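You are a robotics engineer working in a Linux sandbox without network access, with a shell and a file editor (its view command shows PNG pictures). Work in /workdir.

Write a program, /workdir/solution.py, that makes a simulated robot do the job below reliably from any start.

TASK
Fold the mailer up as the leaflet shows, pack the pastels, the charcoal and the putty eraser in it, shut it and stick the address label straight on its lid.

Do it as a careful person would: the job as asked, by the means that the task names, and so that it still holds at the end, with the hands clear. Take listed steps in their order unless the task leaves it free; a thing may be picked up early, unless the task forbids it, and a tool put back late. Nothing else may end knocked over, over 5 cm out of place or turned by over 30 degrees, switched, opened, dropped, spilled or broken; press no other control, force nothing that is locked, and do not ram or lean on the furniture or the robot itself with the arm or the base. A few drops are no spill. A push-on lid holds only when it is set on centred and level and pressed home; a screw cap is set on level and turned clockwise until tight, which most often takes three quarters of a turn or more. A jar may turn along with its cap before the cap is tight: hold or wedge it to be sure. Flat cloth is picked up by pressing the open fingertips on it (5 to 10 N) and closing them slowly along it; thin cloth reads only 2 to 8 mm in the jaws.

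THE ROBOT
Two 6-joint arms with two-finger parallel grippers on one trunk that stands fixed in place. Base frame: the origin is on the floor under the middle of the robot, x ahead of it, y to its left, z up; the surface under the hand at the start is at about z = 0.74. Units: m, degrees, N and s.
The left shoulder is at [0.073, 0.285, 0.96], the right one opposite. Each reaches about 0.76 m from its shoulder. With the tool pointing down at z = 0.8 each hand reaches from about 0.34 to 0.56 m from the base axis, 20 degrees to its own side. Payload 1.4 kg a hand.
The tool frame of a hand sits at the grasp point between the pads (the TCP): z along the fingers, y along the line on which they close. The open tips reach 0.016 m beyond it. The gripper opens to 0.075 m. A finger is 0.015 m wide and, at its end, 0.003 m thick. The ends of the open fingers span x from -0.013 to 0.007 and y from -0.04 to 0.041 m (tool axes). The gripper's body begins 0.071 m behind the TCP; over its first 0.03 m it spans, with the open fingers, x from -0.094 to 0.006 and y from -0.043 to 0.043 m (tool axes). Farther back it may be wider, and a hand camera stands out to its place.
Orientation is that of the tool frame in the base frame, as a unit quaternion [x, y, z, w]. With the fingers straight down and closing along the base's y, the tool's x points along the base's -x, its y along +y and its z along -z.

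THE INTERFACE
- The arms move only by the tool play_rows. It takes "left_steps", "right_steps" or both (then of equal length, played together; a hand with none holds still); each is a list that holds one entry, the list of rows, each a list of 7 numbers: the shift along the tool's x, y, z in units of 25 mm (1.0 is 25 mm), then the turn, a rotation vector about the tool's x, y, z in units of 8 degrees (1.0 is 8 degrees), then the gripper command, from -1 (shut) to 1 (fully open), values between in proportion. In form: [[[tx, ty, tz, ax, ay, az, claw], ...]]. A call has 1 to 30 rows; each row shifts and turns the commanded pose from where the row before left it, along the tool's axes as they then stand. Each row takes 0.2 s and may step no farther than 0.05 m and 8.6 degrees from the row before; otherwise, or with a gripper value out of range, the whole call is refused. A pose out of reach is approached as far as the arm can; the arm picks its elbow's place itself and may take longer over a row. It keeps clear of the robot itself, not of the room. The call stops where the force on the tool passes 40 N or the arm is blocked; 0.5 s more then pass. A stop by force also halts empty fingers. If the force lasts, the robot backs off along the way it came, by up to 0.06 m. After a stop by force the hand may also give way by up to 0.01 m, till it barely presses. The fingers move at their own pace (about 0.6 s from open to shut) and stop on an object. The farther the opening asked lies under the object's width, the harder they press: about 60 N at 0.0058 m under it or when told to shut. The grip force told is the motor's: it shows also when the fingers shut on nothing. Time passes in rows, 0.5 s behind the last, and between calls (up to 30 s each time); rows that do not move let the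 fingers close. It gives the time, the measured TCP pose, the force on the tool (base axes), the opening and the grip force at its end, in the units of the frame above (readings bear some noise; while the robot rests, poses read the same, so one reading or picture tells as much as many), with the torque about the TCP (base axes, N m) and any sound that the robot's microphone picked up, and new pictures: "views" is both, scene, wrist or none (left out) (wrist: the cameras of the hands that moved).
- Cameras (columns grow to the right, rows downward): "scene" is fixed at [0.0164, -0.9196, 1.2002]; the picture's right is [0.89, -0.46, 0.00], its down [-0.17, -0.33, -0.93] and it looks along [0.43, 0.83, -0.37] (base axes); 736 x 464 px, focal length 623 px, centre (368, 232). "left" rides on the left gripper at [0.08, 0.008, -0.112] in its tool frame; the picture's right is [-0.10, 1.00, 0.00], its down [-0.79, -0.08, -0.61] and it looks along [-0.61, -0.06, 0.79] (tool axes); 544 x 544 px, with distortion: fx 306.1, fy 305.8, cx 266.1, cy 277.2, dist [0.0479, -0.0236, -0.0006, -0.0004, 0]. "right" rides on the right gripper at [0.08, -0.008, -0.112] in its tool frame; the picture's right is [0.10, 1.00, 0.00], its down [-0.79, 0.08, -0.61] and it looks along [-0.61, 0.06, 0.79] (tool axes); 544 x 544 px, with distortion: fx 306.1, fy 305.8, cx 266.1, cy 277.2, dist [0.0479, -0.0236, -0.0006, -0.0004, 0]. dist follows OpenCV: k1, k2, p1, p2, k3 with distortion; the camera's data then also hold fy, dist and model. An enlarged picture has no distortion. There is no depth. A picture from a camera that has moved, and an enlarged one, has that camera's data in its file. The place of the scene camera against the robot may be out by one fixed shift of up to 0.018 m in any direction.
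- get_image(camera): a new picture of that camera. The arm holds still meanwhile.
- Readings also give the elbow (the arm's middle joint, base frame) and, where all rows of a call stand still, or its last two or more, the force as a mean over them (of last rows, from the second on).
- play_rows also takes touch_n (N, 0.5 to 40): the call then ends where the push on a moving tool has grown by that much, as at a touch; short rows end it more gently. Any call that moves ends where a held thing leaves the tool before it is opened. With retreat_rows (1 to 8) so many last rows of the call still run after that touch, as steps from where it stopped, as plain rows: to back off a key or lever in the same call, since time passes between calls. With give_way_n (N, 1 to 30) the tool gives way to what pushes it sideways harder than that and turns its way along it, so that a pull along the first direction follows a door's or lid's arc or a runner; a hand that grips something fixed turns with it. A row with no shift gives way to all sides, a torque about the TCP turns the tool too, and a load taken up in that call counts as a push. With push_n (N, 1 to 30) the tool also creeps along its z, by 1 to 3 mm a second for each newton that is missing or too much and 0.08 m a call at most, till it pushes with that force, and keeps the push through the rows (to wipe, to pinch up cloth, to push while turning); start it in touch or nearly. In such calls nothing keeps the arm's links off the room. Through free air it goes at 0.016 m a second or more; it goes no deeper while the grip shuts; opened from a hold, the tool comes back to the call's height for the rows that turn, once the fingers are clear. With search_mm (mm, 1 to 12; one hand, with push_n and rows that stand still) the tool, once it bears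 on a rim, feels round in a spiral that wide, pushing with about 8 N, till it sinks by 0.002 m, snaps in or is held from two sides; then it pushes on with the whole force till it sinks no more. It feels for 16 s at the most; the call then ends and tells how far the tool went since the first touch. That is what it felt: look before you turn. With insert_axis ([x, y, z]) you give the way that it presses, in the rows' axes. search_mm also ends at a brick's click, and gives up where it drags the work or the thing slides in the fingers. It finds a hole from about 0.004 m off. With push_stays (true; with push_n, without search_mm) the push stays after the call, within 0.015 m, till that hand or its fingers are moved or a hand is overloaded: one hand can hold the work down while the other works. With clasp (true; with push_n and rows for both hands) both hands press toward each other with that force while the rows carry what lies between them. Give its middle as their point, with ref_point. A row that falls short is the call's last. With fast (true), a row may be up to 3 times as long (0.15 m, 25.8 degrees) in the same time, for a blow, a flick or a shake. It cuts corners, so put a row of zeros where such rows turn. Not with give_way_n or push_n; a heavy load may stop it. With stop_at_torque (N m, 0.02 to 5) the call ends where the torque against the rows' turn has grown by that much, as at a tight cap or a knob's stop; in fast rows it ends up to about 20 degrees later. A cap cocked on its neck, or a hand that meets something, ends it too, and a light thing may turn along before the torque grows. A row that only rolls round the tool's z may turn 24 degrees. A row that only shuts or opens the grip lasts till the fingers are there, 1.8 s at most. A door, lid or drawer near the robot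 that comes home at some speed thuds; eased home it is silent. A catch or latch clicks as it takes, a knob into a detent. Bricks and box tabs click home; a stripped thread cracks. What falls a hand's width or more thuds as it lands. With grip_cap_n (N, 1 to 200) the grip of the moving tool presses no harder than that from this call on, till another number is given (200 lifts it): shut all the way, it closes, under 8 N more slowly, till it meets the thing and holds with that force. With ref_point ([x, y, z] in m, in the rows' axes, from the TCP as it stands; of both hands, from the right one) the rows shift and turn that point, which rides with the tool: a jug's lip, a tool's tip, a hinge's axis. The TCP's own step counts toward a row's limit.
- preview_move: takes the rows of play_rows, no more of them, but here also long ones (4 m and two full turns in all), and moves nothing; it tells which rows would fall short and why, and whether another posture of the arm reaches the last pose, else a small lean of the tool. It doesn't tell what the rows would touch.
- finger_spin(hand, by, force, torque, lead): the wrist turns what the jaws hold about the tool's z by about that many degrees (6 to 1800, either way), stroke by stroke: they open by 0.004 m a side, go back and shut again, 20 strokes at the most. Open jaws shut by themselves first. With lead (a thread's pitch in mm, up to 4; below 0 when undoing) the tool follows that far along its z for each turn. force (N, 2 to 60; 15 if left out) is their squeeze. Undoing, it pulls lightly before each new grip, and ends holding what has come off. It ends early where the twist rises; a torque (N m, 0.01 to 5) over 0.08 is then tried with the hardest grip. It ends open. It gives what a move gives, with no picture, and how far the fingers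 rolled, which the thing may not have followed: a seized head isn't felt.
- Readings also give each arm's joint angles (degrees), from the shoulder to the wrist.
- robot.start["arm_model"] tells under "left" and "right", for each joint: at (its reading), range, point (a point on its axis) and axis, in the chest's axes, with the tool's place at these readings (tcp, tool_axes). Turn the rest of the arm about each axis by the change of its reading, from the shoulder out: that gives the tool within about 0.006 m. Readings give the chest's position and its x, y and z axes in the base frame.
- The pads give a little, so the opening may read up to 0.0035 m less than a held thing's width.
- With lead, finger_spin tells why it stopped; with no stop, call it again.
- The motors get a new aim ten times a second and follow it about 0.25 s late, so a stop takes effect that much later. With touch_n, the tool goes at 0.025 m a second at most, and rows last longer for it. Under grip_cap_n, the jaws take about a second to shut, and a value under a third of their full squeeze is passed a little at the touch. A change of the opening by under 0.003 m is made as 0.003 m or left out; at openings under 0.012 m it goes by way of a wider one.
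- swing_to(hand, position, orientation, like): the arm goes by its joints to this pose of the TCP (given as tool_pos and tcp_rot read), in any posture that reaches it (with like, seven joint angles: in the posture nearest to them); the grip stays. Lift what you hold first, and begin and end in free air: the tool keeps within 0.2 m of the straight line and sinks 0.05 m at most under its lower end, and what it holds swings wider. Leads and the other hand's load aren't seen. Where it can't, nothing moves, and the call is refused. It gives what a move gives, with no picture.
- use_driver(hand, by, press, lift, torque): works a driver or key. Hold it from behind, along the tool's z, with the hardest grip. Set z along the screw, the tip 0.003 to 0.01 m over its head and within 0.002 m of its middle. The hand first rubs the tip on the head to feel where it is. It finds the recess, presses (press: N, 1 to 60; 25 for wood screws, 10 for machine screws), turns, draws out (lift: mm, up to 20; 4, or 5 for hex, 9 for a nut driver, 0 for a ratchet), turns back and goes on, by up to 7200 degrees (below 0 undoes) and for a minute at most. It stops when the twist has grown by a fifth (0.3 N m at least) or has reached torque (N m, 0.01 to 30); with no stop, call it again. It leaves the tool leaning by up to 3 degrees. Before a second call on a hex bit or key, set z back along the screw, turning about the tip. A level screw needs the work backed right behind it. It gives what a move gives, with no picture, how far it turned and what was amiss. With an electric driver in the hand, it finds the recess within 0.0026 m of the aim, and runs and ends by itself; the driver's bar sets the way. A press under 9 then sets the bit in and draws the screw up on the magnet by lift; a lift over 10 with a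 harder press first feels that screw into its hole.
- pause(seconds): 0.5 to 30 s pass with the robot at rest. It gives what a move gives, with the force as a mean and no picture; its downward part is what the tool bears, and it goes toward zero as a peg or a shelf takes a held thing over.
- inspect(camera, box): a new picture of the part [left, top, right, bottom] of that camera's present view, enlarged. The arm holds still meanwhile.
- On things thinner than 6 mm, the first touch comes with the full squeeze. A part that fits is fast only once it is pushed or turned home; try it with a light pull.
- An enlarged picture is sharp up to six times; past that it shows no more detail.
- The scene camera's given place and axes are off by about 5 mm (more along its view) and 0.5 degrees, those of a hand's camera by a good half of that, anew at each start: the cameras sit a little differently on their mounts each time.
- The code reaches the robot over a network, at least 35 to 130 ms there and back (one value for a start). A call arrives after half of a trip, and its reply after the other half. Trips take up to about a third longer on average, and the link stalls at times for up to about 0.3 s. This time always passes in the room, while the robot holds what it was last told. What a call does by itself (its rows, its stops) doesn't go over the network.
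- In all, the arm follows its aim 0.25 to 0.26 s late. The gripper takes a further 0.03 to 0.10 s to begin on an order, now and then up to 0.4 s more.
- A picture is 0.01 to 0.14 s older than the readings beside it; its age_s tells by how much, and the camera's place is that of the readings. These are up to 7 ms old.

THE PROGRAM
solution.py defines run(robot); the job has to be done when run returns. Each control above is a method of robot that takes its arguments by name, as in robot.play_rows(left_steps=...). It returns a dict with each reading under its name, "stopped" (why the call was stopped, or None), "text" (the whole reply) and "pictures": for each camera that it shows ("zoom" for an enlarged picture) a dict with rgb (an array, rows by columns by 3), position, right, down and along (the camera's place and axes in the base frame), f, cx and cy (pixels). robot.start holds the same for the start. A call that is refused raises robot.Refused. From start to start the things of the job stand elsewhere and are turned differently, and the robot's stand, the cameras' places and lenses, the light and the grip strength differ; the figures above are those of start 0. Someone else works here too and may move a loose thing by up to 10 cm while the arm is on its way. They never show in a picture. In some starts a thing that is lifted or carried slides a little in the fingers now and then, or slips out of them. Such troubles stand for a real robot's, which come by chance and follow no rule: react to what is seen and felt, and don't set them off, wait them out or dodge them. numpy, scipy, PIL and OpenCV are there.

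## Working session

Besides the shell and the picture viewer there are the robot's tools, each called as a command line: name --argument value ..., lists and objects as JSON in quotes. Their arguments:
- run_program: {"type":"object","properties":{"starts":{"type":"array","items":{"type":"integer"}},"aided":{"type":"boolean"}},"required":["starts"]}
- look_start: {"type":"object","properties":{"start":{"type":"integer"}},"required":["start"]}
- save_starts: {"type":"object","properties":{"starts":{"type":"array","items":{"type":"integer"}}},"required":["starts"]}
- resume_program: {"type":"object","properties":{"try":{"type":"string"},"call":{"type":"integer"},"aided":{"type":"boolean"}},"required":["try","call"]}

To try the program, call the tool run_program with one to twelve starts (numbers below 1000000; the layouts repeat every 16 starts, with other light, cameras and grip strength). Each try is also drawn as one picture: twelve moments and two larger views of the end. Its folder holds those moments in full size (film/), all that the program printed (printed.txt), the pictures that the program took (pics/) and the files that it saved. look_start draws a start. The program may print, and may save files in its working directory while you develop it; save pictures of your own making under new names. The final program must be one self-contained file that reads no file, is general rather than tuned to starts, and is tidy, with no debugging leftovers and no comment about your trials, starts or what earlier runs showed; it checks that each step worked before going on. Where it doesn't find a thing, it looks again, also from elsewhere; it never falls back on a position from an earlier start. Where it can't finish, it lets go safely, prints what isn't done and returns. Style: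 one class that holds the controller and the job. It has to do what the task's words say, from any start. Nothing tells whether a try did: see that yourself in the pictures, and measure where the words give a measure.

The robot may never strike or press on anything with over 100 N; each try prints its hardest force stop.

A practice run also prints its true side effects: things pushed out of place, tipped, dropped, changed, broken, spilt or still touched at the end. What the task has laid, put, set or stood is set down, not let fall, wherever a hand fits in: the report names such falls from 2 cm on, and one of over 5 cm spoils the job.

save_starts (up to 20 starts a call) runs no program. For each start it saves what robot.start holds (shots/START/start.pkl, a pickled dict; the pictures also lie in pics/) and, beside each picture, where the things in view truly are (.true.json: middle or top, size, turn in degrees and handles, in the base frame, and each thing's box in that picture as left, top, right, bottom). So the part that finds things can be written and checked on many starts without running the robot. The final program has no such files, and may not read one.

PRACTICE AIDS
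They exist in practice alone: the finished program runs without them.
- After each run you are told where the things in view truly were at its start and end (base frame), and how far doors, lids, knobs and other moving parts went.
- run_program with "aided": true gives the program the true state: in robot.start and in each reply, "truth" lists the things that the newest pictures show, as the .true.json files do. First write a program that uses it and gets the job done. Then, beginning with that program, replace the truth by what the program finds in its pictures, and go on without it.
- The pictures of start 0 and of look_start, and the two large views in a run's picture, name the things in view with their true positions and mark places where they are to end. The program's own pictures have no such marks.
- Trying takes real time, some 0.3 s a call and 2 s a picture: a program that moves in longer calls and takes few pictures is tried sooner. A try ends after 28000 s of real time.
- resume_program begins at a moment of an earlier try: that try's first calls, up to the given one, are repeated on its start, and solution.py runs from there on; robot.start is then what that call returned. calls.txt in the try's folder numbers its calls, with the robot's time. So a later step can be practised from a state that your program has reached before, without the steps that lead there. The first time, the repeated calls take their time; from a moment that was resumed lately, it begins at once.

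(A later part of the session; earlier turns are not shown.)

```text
The mailer is folded, packed, shut and labelled.

start 77: the program ran to its end; ended at 1400 s after 584 calls; force stops 0; side effects: none; picture: runs/105_start77/film.png
truly, at the start (base frame, m): mailer middle [0.376, 0.023, 0.741], turned -99.0 degrees; pastels middle [0.502, -0.299, 0.757], turned -73.0 degrees; mailer inside top [0.38, 0.023, 0.743], turned -99.0 degrees; charcoal middle [0.429, -0.317, 0.756], turned -79.0 degrees; putty eraser middle [0.369, -0.342, 0.756], turned -68.0 degrees; label middle [0.398, 0.38, 0.815], turned -90.0 degrees; mailer front wall middle [0.283, 0.038, 0.741], turned to 0.0 degrees (shut 90.0, open 0.0); mailer left front ear middle [0.303, 0.158, 0.741], turned to -0.0 degrees (shut 90.0, open 0.0); mailer left outer wall middle [0.397, 0.156, 0.741], turned to -0.0 degrees (shut 90.0, open 0.0); mailer left wall top middle [0.403, 0.194, 0.741], turned to 0.0 degrees (shut 90.0, open 0.0); mailer right inner wall middle [0.343, -0.185, 0.741], turned to 0.0 degrees (shut 90.0, open 0.0); mailer right wall top middle [0.349, -0.147, 0.741], turned to 0.0 degrees (shut 90.0, open 0.0); mailer back wall middle [0.469, 0.008, 0.741], turned to -0.0 degrees (shut 90.0, open 0.0); mailer left inner wall middle [0.409, 0.232, 0.741], turned to 0.0 degrees (shut 90.0, open 0.0); mailer left back ear middle [0.487, 0.129, 0.741], turned to 0.0 degrees (shut 90.0, open 0.0); mailer right front ear middle [0.265, -0.082, 0.741], turned to -0.0 degrees (shut 90.0, open 0.0)
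truly, at the end (base frame, m): label middle [0.381, 0.031, 0.812], turned -101.0 degrees; label feeder middle [0.424, 0.38, 0.777], turned -90.0 degrees; picking board middle [0.439, -0.315, 0.744], turned -76.0 degrees; mailer left wall top middle [0.401, 0.133, 0.813], turned to 89.3 degrees (shut 90.0, open 0.0); mailer left inner wall middle [0.4, 0.13, 0.778], turned to 90.1 degrees (shut 90.0, open 0.0); mailer right wall top middle [0.365, -0.054, 0.813], turned to 88.8 degrees (shut 90.0, open 0.0); folded orange t-shirt middle [0.422, 0.585, 0.771], turned -89.0 degrees; mailer lid middle [0.384, 0.04, 0.81], turned to 91.5 degrees (shut 90.0, open 0.0); mailer front wall middle [0.325, 0.051, 0.777], turned to 89.4 degrees (shut 90.0, open 0.0); mailer right outer wall middle [0.365, -0.057, 0.777], turned to 89.6 degrees (shut 90.0, open 0.0); folded orange t-shirt middle [0.431, 0.578, 0.75], turned -91.0 degrees; mailer right lid wing middle [0.368, -0.046, 0.784], turned to 89.2 degrees (shut 90.0, open 0.0); mailer leaflet middle [0.679, -0.335, 0.873], turned -90.0 degrees; mailer back wall middle [0.441, 0.029, 0.777], turned to 90.9 degrees (shut 90.0, open 0.0)
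truly, parts that move: mailer front wall turns from 90 (shut) to 0 (open) degrees: 0 at the start, 0 to 153.8 on the way, 89.4 at the end; mailer left front ear turns from 90 (shut) to 0 (open) degrees: -0 at the start, -54.2 to 149.2 on the way, 89.5 at the end; mailer left outer wall turns from 90 (shut) to 0 (open) degrees: -0 at the start, -0.1 to 90.2 on the way, 89.6 at the end; mailer left wall top turns from 90 (shut) to 0 (open) degrees: 0 at the start, -0.1 to 99.1 on the way, 89.3 at the end; mailer right inner wall turns from 90 (shut) to 0 (open) degrees: 0 at the start, 0 to 106.1 on the way, 90.6 at the end; mailer right wall top turns from 90 (shut) to 0 (open) degrees: 0 at the start, -0.9 to 99.2 on the way, 88.8 at the end; mailer back wall turns from 90 (shut) to 0 (open) degrees: -0 at the start, -0 to 147 on the way, 90.9 at the end; mailer left inner wall turns from 90 (shut) to 0 (open) degrees: 0 at the start, 0 to 104.8 on the way, 90.1 at the end
The mailer is folded, packed, shut and labelled.

start 79: the program ran to its end; ended at 1446 s after 630 calls; force stops 0; side effects: none; picture: runs/105_start79/film.png
truly, at the start (base frame, m): mailer middle [0.332, 0.062, 0.741], turned -100.0 degrees; pastels middle [0.384, -0.338, 0.757], turned -84.0 degrees; mailer inside top [0.336, 0.062, 0.743], turned -100.0 degrees; charcoal middle [0.309, -0.342, 0.756], turned -90.0 degrees; putty eraser middle [0.245, -0.356, 0.756], turned -79.0 degrees; label middle [0.298, 0.38, 0.815], turned -90.0 degrees; picking board middle [0.319, -0.342, 0.744], turned -87.0 degrees; mailer right inner wall middle [0.294, -0.145, 0.741], turned to 0.0 degrees (shut 90.0, open 0.0); mailer front wall middle [0.24, 0.08, 0.741], turned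 to 0.0 degrees (shut 90.0, open 0.0); mailer right wall top middle [0.301, -0.108, 0.741], turned to 0.0 degrees (shut 90.0, open 0.0); mailer right front ear middle [0.219, -0.04, 0.741], turned to -0.0 degrees (shut 90.0, open 0.0); mailer right outer wall middle [0.308, -0.069, 0.741], turned to -0.0 degrees (shut 90.0, open 0.0); mailer left front ear middle [0.263, 0.199, 0.741], turned to -0.0 degrees (shut 90.0, open 0.0); mailer back wall middle [0.425, 0.045, 0.741], turned to -0.0 degrees (shut 90.0, open 0.0); mailer left outer wall middle [0.357, 0.194, 0.741], turned to -0.0 degrees (shut 90.0, open 0.0); mailer right back ear middle [0.402, -0.074, 0.741], turned to 0.0 degrees (shut 90.0, open 0.0)
truly, at the end (base frame, m): mailer middle [0.399, 0.039, 0.741], turned -103.0 degrees; label middle [0.399, 0.033, 0.812], turned -101.0 degrees; label feeder middle [0.324, 0.38, 0.777], turned -90.0 degrees; picking board middle [0.319, -0.342, 0.744], turned -87.0 degrees; mailer left wall top middle [0.42, 0.132, 0.813], turned to 87.3 degrees (shut 90.0, open 0.0); mailer left front ear middle [0.388, 0.139, 0.776], turned to 89.5 degrees (shut 90.0, open 0.0); mailer leaflet middle [0.582, -0.334, 0.873], turned -91.0 degrees; mailer left outer wall middle [0.421, 0.135, 0.777], turned to 89.6 degrees (shut 90.0, open 0.0); mailer left lid wing middle [0.42, 0.124, 0.784], turned to 89.2 degrees (shut 90.0, open 0.0); mailer left inner wall middle [0.419, 0.128, 0.778], turned to 92.1 degrees (shut 90.0, open 0.0); folded orange t-shirt middle [0.322, 0.585, 0.771], turned -89.0 degrees; folded orange t-shirt middle [0.331, 0.578, 0.75], turned -91.0 degrees; mailer right wall top middle [0.377, -0.054, 0.813], turned to 89.1 degrees (shut 90.0, open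 0.0); mailer right outer wall middle [0.376, -0.057, 0.777], turned to 89.6 degrees (shut 90.0, open 0.0); mailer front wall middle [0.341, 0.053, 0.777], turned to 89.3 degrees (shut 90.0, open 0.0); mailer lid middle [0.399, 0.039, 0.81], turned to 91.4 degrees (shut 90.0, open 0.0)
truly, parts that move: mailer right inner wall turns from 90 (shut) to 0 (open) degrees: 0 at the start, 0 to 108 on the way, 90.3 at the end; mailer front wall turns from 90 (shut) to 0 (open) degrees: 0 at the start, 0 to 153.6 on the way, 89.3 at the end; mailer right wall top turns from 90 (shut) to 0 (open) degrees: 0 at the start, -0.1 to 99.3 on the way, 89.1 at the end; mailer right front ear turns from 90 (shut) to 0 (open) degrees: -0 at the start, -53.6 to 139.3 on the way, 89.5 at the end; mailer right outer wall turns from 90 (shut) to 0 (open) degrees: -0 at the start, -0 to 90.3 on the way, 89.6 at the end; mailer left front ear turns from 90 (shut) to 0 (open) degrees: -0 at the start, -53.6 to 148.2 on the way, 89.5 at the end; mailer back wall turns from 90 (shut) to 0 (open) degrees: -0 at the start, -0 to 146 on the way, 90.9 at the end; mailer left outer wall turns from 90 (shut) to 0 (open) degrees: -0 at the start, -0.4 to 90 on the way, 89.6 at the end
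The mailer is folded, packed, shut and labelled.

start 83: the program ran to its end; ended at 1614 s after 786 calls; force stops 0; side effects: none; picture: runs/105_start83/film.png
truly, at the start (base frame, m): mailer middle [0.345, 0.098, 0.741], turned -106.0 degrees; pastels middle [0.501, -0.347, 0.757], turned -96.0 degrees; mailer inside top [0.349, 0.097, 0.743], turned -106.0 degrees; charcoal middle [0.427, -0.336, 0.756], turned -102.0 degrees; putty eraser middle [0.362, -0.336, 0.756], turned -91.0 degrees; label middle [0.398, 0.43, 0.815], turned -90.0 degrees; mailer front wall middle [0.255, 0.124, 0.741], turned to 0.0 degrees (shut 90.0, open 0.0); mailer right front ear middle [0.222, 0.007, 0.741], turned to -0.0 degrees (shut 90.0, open 0.0); mailer right outer wall middle [0.308, -0.031, 0.741], turned to -0.0 degrees (shut 90.0, open 0.0); mailer right wall top middle [0.297, -0.068, 0.741], turned to 0.0 degrees (shut 90.0, open 0.0); mailer back wall middle [0.436, 0.071, 0.741], turned to -0.0 degrees (shut 90.0, open 0.0); mailer left front ear middle [0.29, 0.24, 0.741], turned to -0.0 degrees (shut 90.0, open 0.0); mailer right inner wall middle [0.286, -0.105, 0.741], turned to 0.0 degrees (shut 90.0, open 0.0); mailer right back ear middle [0.401, -0.045, 0.741], turned to 0.0 degrees (shut 90.0, open 0.0); mailer left outer wall middle [0.383, 0.226, 0.741], turned to -0.0 degrees (shut 90.0, open 0.0); picking board middle [0.437, -0.337, 0.744], turned -99.0 degrees
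truly, at the end (base frame, m): label middle [0.386, 0.038, 0.812], turned -102.0 degrees; label feeder middle [0.424, 0.43, 0.777], turned -90.0 degrees; picking board middle [0.436, -0.337, 0.744], turned -99.0 degrees; mailer left wall top middle [0.405, 0.132, 0.813], turned to 84.9 degrees (shut 90.0, open 0.0); mailer left outer wall middle [0.405, 0.135, 0.777], turned to 89.6 degrees (shut 90.0, open 0.0); mailer right wall top middle [0.363, -0.054, 0.813], turned to 88.7 degrees (shut 90.0, open 0.0); mailer front wall middle [0.326, 0.052, 0.777], turned to 89.4 degrees (shut 90.0, open 0.0); mailer lid middle [0.384, 0.039, 0.81], turned to 91.5 degrees (shut 90.0, open 0.0); mailer right outer wall middle [0.362, -0.057, 0.777], turned to 89.6 degrees (shut 90.0, open 0.0); mailer tuck flap middle [0.329, 0.052, 0.776], turned to 88.1 degrees (shut 90.0, open 0.0); mailer right inner wall middle [0.364, -0.05, 0.778], turned to 90.7 degrees (shut 90.0, open 0.0); mailer right lid wing middle [0.366, -0.046, 0.784], turned to 89.2 degrees (shut 90.0, open 0.0); folded orange t-shirt middle [0.422, 0.635, 0.771], turned -89.0 degrees; folded orange t-shirt middle [0.431, 0.628, 0.75], turned -91.0 degrees; mailer back wall middle [0.441, 0.026, 0.777], turned to 90.8 degrees (shut 90.0, open 0.0); mailer leaflet middle [0.694, -0.281, 0.873], turned -93.0 degrees
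truly, parts that move: mailer front wall turns from 90 (shut) to 0 (open) degrees: 0 at the start, 0 to 154 on the way, 89.4 at the end; mailer right front ear turns from 90 (shut) to 0 (open) degrees: -0 at the start, -54.9 to 135.9 on the way, 89.5 at the end; mailer right outer wall turns from 90 (shut) to 0 (open) degrees: -0 at the start, -0 to 90.3 on the way, 89.6 at the end; mailer right wall top turns from 90 (shut) to 0 (open) degrees: 0 at the start, -0.8 to 99 on the way, 88.7 at the end; mailer back wall turns from 90 (shut) to 0 (open) degrees: -0 at the start, -0 to 146.7 on the way, 90.8 at the end; mailer left front ear turns from 90 (shut) to 0 (open) degrees: -0 at the start, -54.9 to 149.2 on the way, 89.5 at the end; mailer right inner wall turns from 90 (shut) to 0 (open) degrees: 0 at the start, 0 to 111 on the way, 90.7 at the end; mailer right back ear turns from 90 (shut) to 0 (open) degrees: 0 at the start, -25.1 to 144.2 on the way, 89.5 at the end
Trouble: the label isn't seen on the lid
Trouble: the label isn't seen on the lid
Trouble: the label isn't seen on the lid
The mailer is folded, packed, shut and labelled.

start 88: the program ran to its end; ended at 1378 s after 594 calls; force stops 0; side effects: none; picture: runs/105_start88/film.png
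truly, at the start (base frame, m): mailer middle [0.415, 0.09, 0.741], turned -90.0 degrees; pastels middle [0.46, -0.344, 0.757], turned -123.0 degrees; mailer inside top [0.419, 0.09, 0.743], turned -90.0 degrees; charcoal middle [0.399, -0.3, 0.756], turned -129.0 degrees; putty eraser middle [0.341, -0.271, 0.756], turned -118.0 degrees; label middle [0.398, 0.43, 0.815], turned -90.0 degrees; mailer front wall middle [0.321, 0.09, 0.741], turned to 0.0 degrees (shut 90.0, open 0.0); mailer left front ear middle [0.322, 0.212, 0.741], turned to -0.0 degrees (shut 90.0, open 0.0); mailer right inner wall middle [0.416, -0.121, 0.741], turned to 0.0 degrees (shut 90.0, open 0.0); picking board middle [0.407, -0.306, 0.744], turned -126.0 degrees; mailer right wall top middle [0.416, -0.083, 0.741], turned to 0.0 degrees (shut 90.0, open 0.0); mailer left outer wall middle [0.415, 0.224, 0.741], turned to -0.0 degrees (shut 90.0, open 0.0); mailer right front ear middle [0.323, -0.031, 0.741], turned to -0.0 degrees (shut 90.0, open 0.0); mailer right outer wall middle [0.416, -0.044, 0.741], turned to -0.0 degrees (shut 90.0, open 0.0); mailer left wall top middle [0.415, 0.263, 0.741], turned to 0.0 degrees (shut 90.0, open 0.0); mailer left inner wall middle [0.415, 0.301, 0.741], turned to 0.0 degrees (shut 90.0, open 0.0)
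truly, at the end (base frame, m): label middle [0.376, 0.047, 0.812], turned -103.0 degrees; label feeder middle [0.424, 0.43, 0.777], turned -90.0 degrees; picking board middle [0.407, -0.306, 0.744], turned -126.0 degrees; mailer left wall top middle [0.399, 0.143, 0.813], turned to 86.7 degrees (shut 90.0, open 0.0); mailer left inner wall middle [0.398, 0.139, 0.778], turned to 92.7 degrees (shut 90.0, open 0.0); mailer right wall top middle [0.354, -0.042, 0.813], turned to 87.4 degrees (shut 90.0, open 0.0); mailer lid middle [0.377, 0.05, 0.81], turned to 91.5 degrees (shut 90.0, open 0.0); mailer front wall middle [0.319, 0.064, 0.777], turned to 89.4 degrees (shut 90.0, open 0.0); mailer right outer wall middle [0.354, -0.045, 0.777], turned to 89.6 degrees (shut 90.0, open 0.0); mailer right lid wing middle [0.358, -0.035, 0.784], turned to 89.2 degrees (shut 90.0, open 0.0); folded orange t-shirt middle [0.422, 0.635, 0.771], turned -89.0 degrees; folded orange t-shirt middle [0.431, 0.628, 0.75], turned -91.0 degrees; mailer back wall middle [0.434, 0.037, 0.777], turned to 90.8 degrees (shut 90.0, open 0.0); mailer leaflet middle [0.679, -0.285, 0.873], turned -90.0 degrees
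truly, parts that move: mailer front wall turns from 90 (shut) to 0 (open) degrees: 0 at the start, 0 to 153.2 on the way, 89.4 at the end; mailer left front ear turns from 90 (shut) to 0 (open) degrees: -0 at the start, -52.3 to 148.5 on the way, 89.5 at the end; mailer right inner wall turns from 90 (shut) to 0 (open) degrees: 0 at the start, 0 to 108 on the way, 92 at the end; mailer right wall top turns from 90 (shut) to 0 (open) degrees: 0 at the start, -0.1 to 99.2 on the way, 87.4 at the end; mailer left outer wall turns from 90 (shut) to 0 (open) degrees: -0 at the start, -0.8 to 90.3 on the way, 89.6 at the end; mailer right front ear turns from 90 (shut) to 0 (open) degrees: -0 at the start, -52.3 to 142.9 on the way, 89.5 at the end; mailer right outer wall turns from 90 (shut) to 0 (open) degrees: -0 at the start, -0 to 90.3 on the way, 89.6 at the end; mailer left wall top turns from 90 (shut) to 0 (open) degrees: 0 at the start, -1 to 99.2 on the way, 86.7 at the end
The mailer is folded, packed, shut and labelled.

start 93: the program ran to its end; ended at 1393 s after 611 calls; force stops 1, the hardest at 63 N; side effects: none; picture: runs/105_start93/film.png
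truly, at the start (base frame, m): mailer middle [0.376, 0.023, 0.741], turned -99.0 degrees; pastels middle [0.502, -0.299, 0.757], turned -73.0 degrees; mailer inside top [0.38, 0.023, 0.743], turned -99.0 degrees; charcoal middle [0.429, -0.317, 0.756], turned -79.0 degrees; putty eraser middle [0.369, -0.342, 0.756], turned -68.0 degrees; label middle [0.398, 0.38, 0.815], turned -90.0 degrees; mailer front wall middle [0.283, 0.038, 0.741], turned to 0.0 degrees (shut 90.0, open 0.0); mailer right front ear middle [0.265, -0.082, 0.741], turned to -0.0 degrees (shut 90.0, open 0.0); mailer left front ear middle [0.303, 0.158, 0.741], turned to -0.0 degrees (shut 90.0, open 0.0); mailer right inner wall middle [0.343, -0.185, 0.741], turned to 0.0 degrees (shut 90.0, open 0.0); mailer right outer wall middle [0.355, -0.109, 0.741], turned to -0.0 degrees (shut 90.0, open 0.0); mailer left outer wall middle [0.397, 0.156, 0.741], turned to -0.0 degrees (shut 90.0, open 0.0); mailer right wall top middle [0.349, -0.147, 0.741], turned to 0.0 degrees (shut 90.0, open 0.0); picking board middle [0.439, -0.315, 0.744], turned -76.0 degrees; mailer back wall middle [0.469, 0.008, 0.741], turned to -0.0 degrees (shut 90.0, open 0.0); mailer left wall top middle [0.403, 0.194, 0.741], turned to 0.0 degrees (shut 90.0, open 0.0)
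truly, at the end (base frame, m): label middle [0.378, 0.033, 0.813], turned -103.0 degrees; label feeder middle [0.424, 0.38, 0.777], turned -90.0 degrees; picking board middle [0.439, -0.315, 0.744], turned -76.0 degrees; mailer left wall top middle [0.403, 0.138, 0.813], turned to 86.8 degrees (shut 90.0, open 0.0); mailer left inner wall middle [0.402, 0.134, 0.778], turned to 92.6 degrees (shut 90.0, open 0.0); mailer right wall top middle [0.363, -0.048, 0.813], turned to 89.4 degrees (shut 90.0, open 0.0); folded orange t-shirt middle [0.422, 0.585, 0.771], turned -89.0 degrees; mailer front wall middle [0.325, 0.057, 0.777], turned to 89.5 degrees (shut 90.0, open 0.0); mailer lid middle [0.384, 0.045, 0.81], turned to 91.5 degrees (shut 90.0, open 0.0); folded orange t-shirt middle [0.431, 0.578, 0.75], turned -91.0 degrees; mailer right outer wall middle [0.363, -0.051, 0.777], turned to 89.6 degrees (shut 90.0, open 0.0); mailer right lid wing middle [0.367, -0.041, 0.784], turned to 89.2 degrees (shut 90.0, open 0.0); mailer back wall middle [0.44, 0.033, 0.777], turned to 90.8 degrees (shut 90.0, open 0.0); mailer leaflet middle [0.687, -0.339, 0.873], turned -92.0 degrees
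truly, parts that move: mailer front wall turns from 90 (shut) to 0 (open) degrees: 0 at the start, 0 to 152.6 on the way, 89.5 at the end; mailer right front ear turns from 90 (shut) to 0 (open) degrees: -0 at the start, -50 to 143.8 on the way, 89.5 at the end; mailer left front ear turns from 90 (shut) to 0 (open) degrees: -0 at the start, -50 to 149.5 on the way, 89.5 at the end; mailer right inner wall turns from 90 (shut) to 0 (open) degrees: 0 at the start, 0 to 110.9 on the way, 90 at the end; mailer right outer wall turns from 90 (shut) to 0 (open) degrees: -0 at the start, -0 to 90.3 on the way, 89.6 at the end; mailer left outer wall turns from 90 (shut) to 0 (open) degrees: -0 at the start, -0 to 90.3 on the way, 89.6 at the end; mailer right wall top turns from 90 (shut) to 0 (open) degrees: 0 at the start, -0.3 to 99.1 on the way, 89.4 at the end; mailer back wall turns from 90 (shut) to 0 (open) degrees: -0 at the start, -0 to 146.2 on the way, 90.8 at the end
Trouble: stopped in row 14 (left hand): the force on the tool passed its limit at 63 N (the readings are from after the stop); the commanded pose is now the measured one
Trouble: the fingers don't hold the putty eraser
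The mailer is folded, packed, shut and labelled.

start 94: the program ran to its end; ended at 1342 s after 573 calls; force stops 0; side effects: none; picture: runs/105_start94/film.png
truly, at the start (base frame, m): mailer middle [0.439, 0.079, 0.741], turned -71.0 degrees; pastels middle [0.515, -0.298, 0.757], turned -102.0 degrees; mailer inside top [0.443, 0.08, 0.743], turned -71.0 degrees; charcoal middle [0.442, -0.278, 0.756], turned -108.0 degrees; putty eraser middle [0.378, -0.271, 0.756], turned -97.0 degrees; label middle [0.448, 0.43, 0.815], turned -90.0 degrees; label feeder middle [0.474, 0.43, 0.777], turned -90.0 degrees; mailer left inner wall middle [0.369, 0.278, 0.741], turned to 0.0 degrees (shut 90.0, open 0.0); mailer left wall top middle [0.382, 0.242, 0.741], turned to 0.0 degrees (shut 90.0, open 0.0); mailer right front ear middle [0.391, -0.067, 0.741], turned to -0.0 degrees (shut 90.0, open 0.0); folded orange t-shirt middle [0.472, 0.635, 0.771], turned -89.0 degrees; picking board middle [0.452, -0.281, 0.744], turned -105.0 degrees; mailer left outer wall middle [0.395, 0.205, 0.741], turned to -0.0 degrees (shut 90.0, open 0.0); folded orange t-shirt middle [0.481, 0.628, 0.75], turned -91.0 degrees; mailer left front ear middle [0.311, 0.162, 0.741], turned to -0.0 degrees (shut 90.0, open 0.0); mailer front wall middle [0.35, 0.047, 0.741], turned to 0.0 degrees (shut 90.0, open 0.0)
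truly, at the end (base frame, m): label middle [0.387, 0.035, 0.812], turned -102.0 degrees; label feeder middle [0.474, 0.43, 0.777], turned -90.0 degrees; picking board middle [0.452, -0.281, 0.744], turned -105.0 degrees; mailer left wall top middle [0.407, 0.133, 0.813], turned to 86.9 degrees (shut 90.0, open 0.0); mailer left inner wall middle [0.407, 0.129, 0.778], turned to 92.5 degrees (shut 90.0, open 0.0); mailer right wall top middle [0.366, -0.053, 0.813], turned to 89.7 degrees (shut 90.0, open 0.0); mailer right outer wall middle [0.365, -0.056, 0.777], turned to 89.6 degrees (shut 90.0, open 0.0); mailer front wall middle [0.329, 0.053, 0.777], turned to 89.4 degrees (shut 90.0, open 0.0); mailer lid middle [0.387, 0.04, 0.81], turned to 91.4 degrees (shut 90.0, open 0.0); mailer right lid wing middle [0.369, -0.045, 0.784], turned to 89.2 degrees (shut 90.0, open 0.0); folded orange t-shirt middle [0.472, 0.635, 0.771], turned -89.0 degrees; mailer back wall middle [0.444, 0.027, 0.777], turned to 90.9 degrees (shut 90.0, open 0.0); folded orange t-shirt middle [0.481, 0.628, 0.75], turned -91.0 degrees; mailer leaflet middle [0.729, -0.285, 0.873], turned -90.0 degrees
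truly, parts that move: mailer left inner wall turns from 90 (shut) to 0 (open) degrees: 0 at the start, 0 to 107.1 on the way, 92.5 at the end; mailer left wall top turns from 90 (shut) to 0 (open) degrees: 0 at the start, -0.4 to 98.9 on the way, 86.9 at the end; mailer right front ear turns from 90 (shut) to 0 (open) degrees: -0 at the start, -53.4 to 137.3 on the way, 89.5 at the end; mailer left outer wall turns from 90 (shut) to 0 (open) degrees: -0 at the start, -0.2 to 90.1 on the way, 89.6 at the end; mailer left front ear turns from 90 (shut) to 0 (open) degrees: -0 at the start, -53.4 to 150.9 on the way, 89.5 at the end; mailer front wall turns from 90 (shut) to 0 (open) degrees: 0 at the start, 0 to 153.5 on the way, 89.4 at the end; mailer left back ear turns from 90 (shut) to 0 (open) degrees: 0 at the start, -8.1 to 141.6 on the way, 89.5 at the end; mailer left lid wing turns from 90 (shut) to 0 (open) degrees: 0 at the start, -0.5 to 146.6 on the way, 89.2 at the end
The mailer is folded, packed, shut and labelled.

start 95: the program ran to its end; ended at 563 s after 229 calls; force stops 1, the hardest at 40 N; side effects: none; picture: runs/105_start95/film.png
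truly, at the start (base frame, m): mailer middle [0.332, 0.062, 0.741], turned -100.0 degrees; pastels middle [0.384, -0.338, 0.757], turned -84.0 degrees; mailer inside top [0.336, 0.062, 0.743], turned -100.0 degrees; charcoal middle [0.309, -0.342, 0.756], turned -90.0 degrees; putty eraser middle [0.245, -0.356, 0.756], turned -79.0 degrees; label middle [0.298, 0.38, 0.815], turned -90.0 degrees; mailer right inner wall middle [0.294, -0.145, 0.741], turned to 0.0 degrees (shut 90.0, open 0.0); mailer right wall top middle [0.301, -0.108, 0.741], turned to 0.0 degrees (shut 90.0, open 0.0); mailer front wall middle [0.24, 0.08, 0.741], turned to 0.0 degrees (shut 90.0, open 0.0); mailer right outer wall middle [0.308, -0.069, 0.741], turned to -0.0 degrees (shut 90.0, open 0.0); mailer right back ear middle [0.402, -0.074, 0.741], turned to 0.0 degrees (shut 90.0, open 0.0); mailer right front ear middle [0.219, -0.04, 0.741], turned to -0.0 degrees (shut 90.0, open 0.0); mailer left front ear middle [0.263, 0.199, 0.741], turned to -0.0 degrees (shut 90.0, open 0.0); mailer left outer wall middle [0.357, 0.194, 0.741], turned to -0.0 degrees (shut 90.0, open 0.0); picking board middle [0.319, -0.342, 0.744], turned -87.0 degrees; mailer back wall middle [0.425, 0.045, 0.741], turned to -0.0 degrees (shut 90.0, open 0.0)
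truly, at the end (base frame, m): mailer middle [0.325, 0.029, 0.742], turned -77.0 degrees; pastels middle [0.384, -0.338, 0.757], turned -84.0 degrees; mailer inside top [0.328, 0.03, 0.743], turned -77.0 degrees; charcoal middle [0.309, -0.342, 0.756], turned -90.0 degrees; putty eraser middle [0.245, -0.356, 0.756], turned -79.0 degrees; label middle [0.298, 0.38, 0.815], turned -90.0 degrees; mailer right front ear middle [0.315, -0.072, 0.775], turned to 85.9 degrees (shut 90.0, open 0.0); label feeder middle [0.324, 0.38, 0.777], turned -90.0 degrees; mailer right wall top middle [0.363, -0.139, 0.742], turned to -0.1 degrees (shut 90.0, open 0.0); mailer right outer wall middle [0.354, -0.101, 0.742], turned to 0.1 degrees (shut 90.0, open 0.0); mailer right inner wall middle [0.371, -0.177, 0.742], turned to -0.1 degrees (shut 90.0, open 0.0); mailer right back ear middle [0.433, -0.07, 0.765], turned to 0.6 degrees (shut 90.0, open 0.0); mailer right lid wing middle [0.499, -0.047, 0.829], turned to 1.2 degrees (shut 90.0, open 0.0); mailer front wall middle [0.268, 0.017, 0.777], turned to 91.8 degrees (shut 90.0, open 0.0); mailer left inner wall middle [0.278, 0.235, 0.742], turned to -0.1 degrees (shut 90.0, open 0.0); mailer left lid wing middle [0.449, 0.174, 0.828], turned to 0.2 degrees (shut 90.0, open 0.0)
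truly, parts that move: mailer right inner wall turns from 90 (shut) to 0 (open) degrees: 0 at the start, -0.1 to 0.1 on the way, -0.1 at the end; mailer right wall top turns from 90 (shut) to 0 (open) degrees: 0 at the start, -0.1 to 0.2 on the way, -0.1 at the end; mailer front wall turns from 90 (shut) to 0 (open) degrees: 0 at the start, 0 to 155.8 on the way, 91.8 at the end; mailer right outer wall turns from 90 (shut) to 0 (open) degrees: -0 at the start, -0 to 0.4 on the way, 0.1 at the end; mailer right back ear turns from 90 (shut) to 0 (open) degrees: 0 at the start, 0 to 0.7 on the way, 0.6 at the end; mailer right front ear turns from 90 (shut) to 0 (open) degrees: -0 at the start, -61 to 144.1 on the way, 85.9 at the end; mailer left front ear turns from 90 (shut) to 0 (open) degrees: -0 at the start, -61 to 145 on the way, 86.1 at the end; mailer left outer wall turns from 90 (shut) to 0 (open) degrees: -0 at the start, -0 to 10 on the way, 0.1 at the end
Trouble: stopped in row 4 (left hand): the force on the tool passed its limit at 40 N (the readings are from after the stop); the commanded pose is now the measured one
Trouble: the mailer isn't seen where it was
Trouble: the fingers have missed the lid panel
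Trouble: the fingers have missed the lid panel
Trouble: the lid can't be caught
Trouble: the right hand can't reach [ 0.486 -0.109  0.902]
Trouble: the right hand can't reach [ 0.513 -0.095  0.901]: [ 12.  79.   1. 109.  38. 269.]
Not done: fold up the back wall; roll in one side; roll in the other side; set the mailer ready; pack the charcoal; pack the pastels; pack the putty eraser; fold the tuck flap; fold the right wing; fold the left wing; shut the lid; lay the label on the lid; press the label on

start 100: the program ran to its end; ended at 1380 s after 601 calls; force stops 0; side effects: none; picture: runs/105_start100/film.png
truly, at the start (base frame, m): mailer middle [0.277, 0.12, 0.741], turned -95.0 degrees; pastels middle [0.418, -0.348, 0.757], turned -107.0 degrees; mailer inside top [0.281, 0.12, 0.743], turned -95.0 degrees; charcoal middle [0.347, -0.323, 0.756], turned -113.0 degrees; putty eraser middle [0.283, -0.311, 0.756], turned -102.0 degrees; label middle [0.348, 0.43, 0.815], turned -90.0 degrees; mailer back wall middle [0.371, 0.111, 0.741], turned to -0.0 degrees (shut 90.0, open 0.0); picking board middle [0.356, -0.326, 0.744], turned -110.0 degrees; mailer left back ear middle [0.381, 0.232, 0.741], turned to 0.0 degrees (shut 90.0, open 0.0); mailer left outer wall middle [0.29, 0.254, 0.741], turned to -0.0 degrees (shut 90.0, open 0.0); mailer front wall middle [0.183, 0.129, 0.741], turned to -0.0 degrees (shut 90.0, open 0.0); mailer right inner wall middle [0.257, -0.09, 0.741], turned to 0.0 degrees (shut 90.0, open 0.0); mailer right back ear middle [0.359, -0.009, 0.741], turned to 0.0 degrees (shut 90.0, open 0.0); mailer right outer wall middle [0.265, -0.013, 0.741], turned to -0.0 degrees (shut 90.0, open 0.0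); mailer lid middle [0.464, 0.103, 0.741], turned to -0.0 degrees (shut 90.0, open 0.0); mailer left wall top middle [0.293, 0.292, 0.741], turned to 0.0 degrees (shut 90.0, open 0.0)
truly, at the end (base frame, m): label middle [0.395, 0.04, 0.812], turned -103.0 degrees; label feeder middle [0.374, 0.43, 0.777], turned -90.0 degrees; picking board middle [0.356, -0.326, 0.744], turned -110.0 degrees; mailer left wall top middle [0.42, 0.14, 0.813], turned to 86.0 degrees (shut 90.0, open 0.0); mailer left outer wall middle [0.421, 0.144, 0.777], turned to 89.6 degrees (shut 90.0, open 0.0); mailer left inner wall middle [0.419, 0.137, 0.778], turned to 93.4 degrees (shut 90.0, open 0.0); mailer front wall middle [0.341, 0.061, 0.777], turned to 89.4 degrees (shut 90.0, open 0.0); mailer right wall top middle [0.376, -0.045, 0.813], turned to 89.8 degrees (shut 90.0, open 0.0); mailer lid middle [0.399, 0.048, 0.81], turned to 91.5 degrees (shut 90.0, open 0.0); mailer leaflet middle [0.629, -0.285, 0.873], turned -90.0 degrees; mailer right outer wall middle [0.376, -0.048, 0.777], turned to 89.6 degrees (shut 90.0, open 0.0); mailer right lid wing middle [0.38, -0.038, 0.784], turned to 89.2 degrees (shut 90.0, open 0.0); folded orange t-shirt middle [0.372, 0.635, 0.771], turned -89.0 degrees; folded orange t-shirt middle [0.381, 0.628, 0.75], turned -91.0 degrees; mailer back wall middle [0.455, 0.034, 0.777], turned to 90.8 degrees (shut 90.0, open 0.0)
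truly, parts that move: mailer back wall turns from 90 (shut) to 0 (open) degrees: -0 at the start, -0 to 147.1 on the way, 90.8 at the end; mailer left back ear turns from 90 (shut) to 0 (open) degrees: 0 at the start, -12.4 to 143.3 on the way, 89.5 at the end; mailer left outer wall turns from 90 (shut) to 0 (open) degrees: -0 at the start, -0.3 to 90.2 on the way, 89.6 at the end; mailer front wall turns from 90 (shut) to 0 (open) degrees: -0 at the start, -0 to 155.4 on the way, 89.4 at the end; mailer right inner wall turns from 90 (shut) to 0 (open) degrees: 0 at the start, 0 to 109.6 on the way, 89.6 at the end; mailer right back ear turns from 90 (shut) to 0 (open) degrees: 0 at the start, -26.4 to 146.3 on the way, 89.5 at the end; mailer right outer wall turns from 90 (shut) to 0 (open) degrees: -0 at the start, -0 to 90.3 on the way, 89.6 at the end; mailer lid turns from 90 (shut) to 0 (open) degrees: -0 at the start, -44.6 to 91.5 on the way, 91.5 at the end
The mailer is folded, packed, shut and labelled.

start 109: the program ran to its end; ended at 1519 s after 652 calls; force stops 1, the hardest at 49 N; side effects: none; picture: runs/105_start109/film.png
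truly, at the start (base frame, m): mailer middle [0.376, 0.023, 0.741], turned -99.0 degrees; pastels middle [0.502, -0.299, 0.757], turned -73.0 degrees; mailer inside top [0.38, 0.023, 0.743], turned -99.0 degrees; charcoal middle [0.429, -0.317, 0.756], turned -79.0 degrees; putty eraser middle [0.369, -0.342, 0.756], turned -68.0 degrees; label middle [0.398, 0.38, 0.815], turned -90.0 degrees; mailer right inner wall middle [0.343, -0.185, 0.741], turned to 0.0 degrees (shut 90.0, open 0.0); mailer right wall top middle [0.349, -0.147, 0.741], turned to 0.0 degrees (shut 90.0, open 0.0); mailer right outer wall middle [0.355, -0.109, 0.741], turned to -0.0 degrees (shut 90.0, open 0.0); picking board middle [0.439, -0.315, 0.744], turned -76.0 degrees; label feeder middle [0.424, 0.38, 0.777], turned -90.0 degrees; mailer right front ear middle [0.265, -0.082, 0.741], turned to -0.0 degrees (shut 90.0, open 0.0); mailer right back ear middle [0.449, -0.111, 0.741], turned to 0.0 degrees (shut 90.0, open 0.0); folded orange t-shirt middle [0.422, 0.585, 0.771], turned -89.0 degrees; folded orange t-shirt middle [0.431, 0.578, 0.75], turned -91.0 degrees; mailer right lid wing middle [0.543, -0.118, 0.741], turned to 0.0 degrees (shut 90.0, open 0.0)
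truly, at the end (base frame, m): label middle [0.383, 0.041, 0.812], turned -103.0 degrees; label feeder middle [0.424, 0.38, 0.777], turned -90.0 degrees; picking board middle [0.438, -0.314, 0.744], turned -76.0 degrees; mailer left wall top middle [0.404, 0.136, 0.813], turned to 88.1 degrees (shut 90.0, open 0.0); mailer left inner wall middle [0.403, 0.132, 0.778], turned to 91.3 degrees (shut 90.0, open 0.0); folded orange t-shirt middle [0.422, 0.585, 0.771], turned -89.0 degrees; mailer right wall top middle [0.364, -0.051, 0.813], turned to 88.9 degrees (shut 90.0, open 0.0); folded orange t-shirt middle [0.431, 0.578, 0.75], turned -91.0 degrees; mailer front wall middle [0.326, 0.055, 0.777], turned to 89.4 degrees (shut 90.0, open 0.0); mailer lid middle [0.384, 0.042, 0.81], turned to 91.5 degrees (shut 90.0, open 0.0); mailer right outer wall middle [0.363, -0.054, 0.777], turned to 89.6 degrees (shut 90.0, open 0.0); mailer right lid wing middle [0.367, -0.043, 0.784], turned to 89.2 degrees (shut 90.0, open 0.0); mailer leaflet middle [0.679, -0.335, 0.873], turned -90.0 degrees; mailer back wall middle [0.441, 0.03, 0.777], turned to 90.8 degrees (shut 90.0, open 0.0)
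truly, parts that move: mailer right inner wall turns from 90 (shut) to 0 (open) degrees: 0 at the start, 0 to 110.7 on the way, 90.5 at the end; mailer right wall top turns from 90 (shut) to 0 (open) degrees: 0 at the start, 0 to 99 on the way, 88.9 at the end; mailer right outer wall turns from 90 (shut) to 0 (open) degrees: -0 at the start, -0 to 90.7 on the way, 89.6 at the end; mailer right front ear turns from 90 (shut) to 0 (open) degrees: -0 at the start, -50.9 to 144.4 on the way, 89.5 at the end; mailer right back ear turns from 90 (shut) to 0 (open) degrees: 0 at the start, -33.2 to 146.3 on the way, 89.5 at the end; mailer right lid wing turns from 90 (shut) to 0 (open) degrees: 0 at the start, 0 to 146.7 on the way, 89.2 at the end; mailer left inner wall turns from 90 (shut) to 0 (open) degrees: 0 at the start, 0 to 110 on the way, 91.3 at the end; mailer left wall top turns from 90 (shut) to 0 (open) degrees: 0 at the start, -0.1 to 97.9 on the way, 88.1 at the end
Trouble: the right side's tabs haven't clicked home
Trouble: stopped in row 23 (right hand): the force on the tool passed its limit at 49 N (the readings are from after the stop); the commanded pose is now the measured one
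The mailer is folded, packed, shut and labelled.
```

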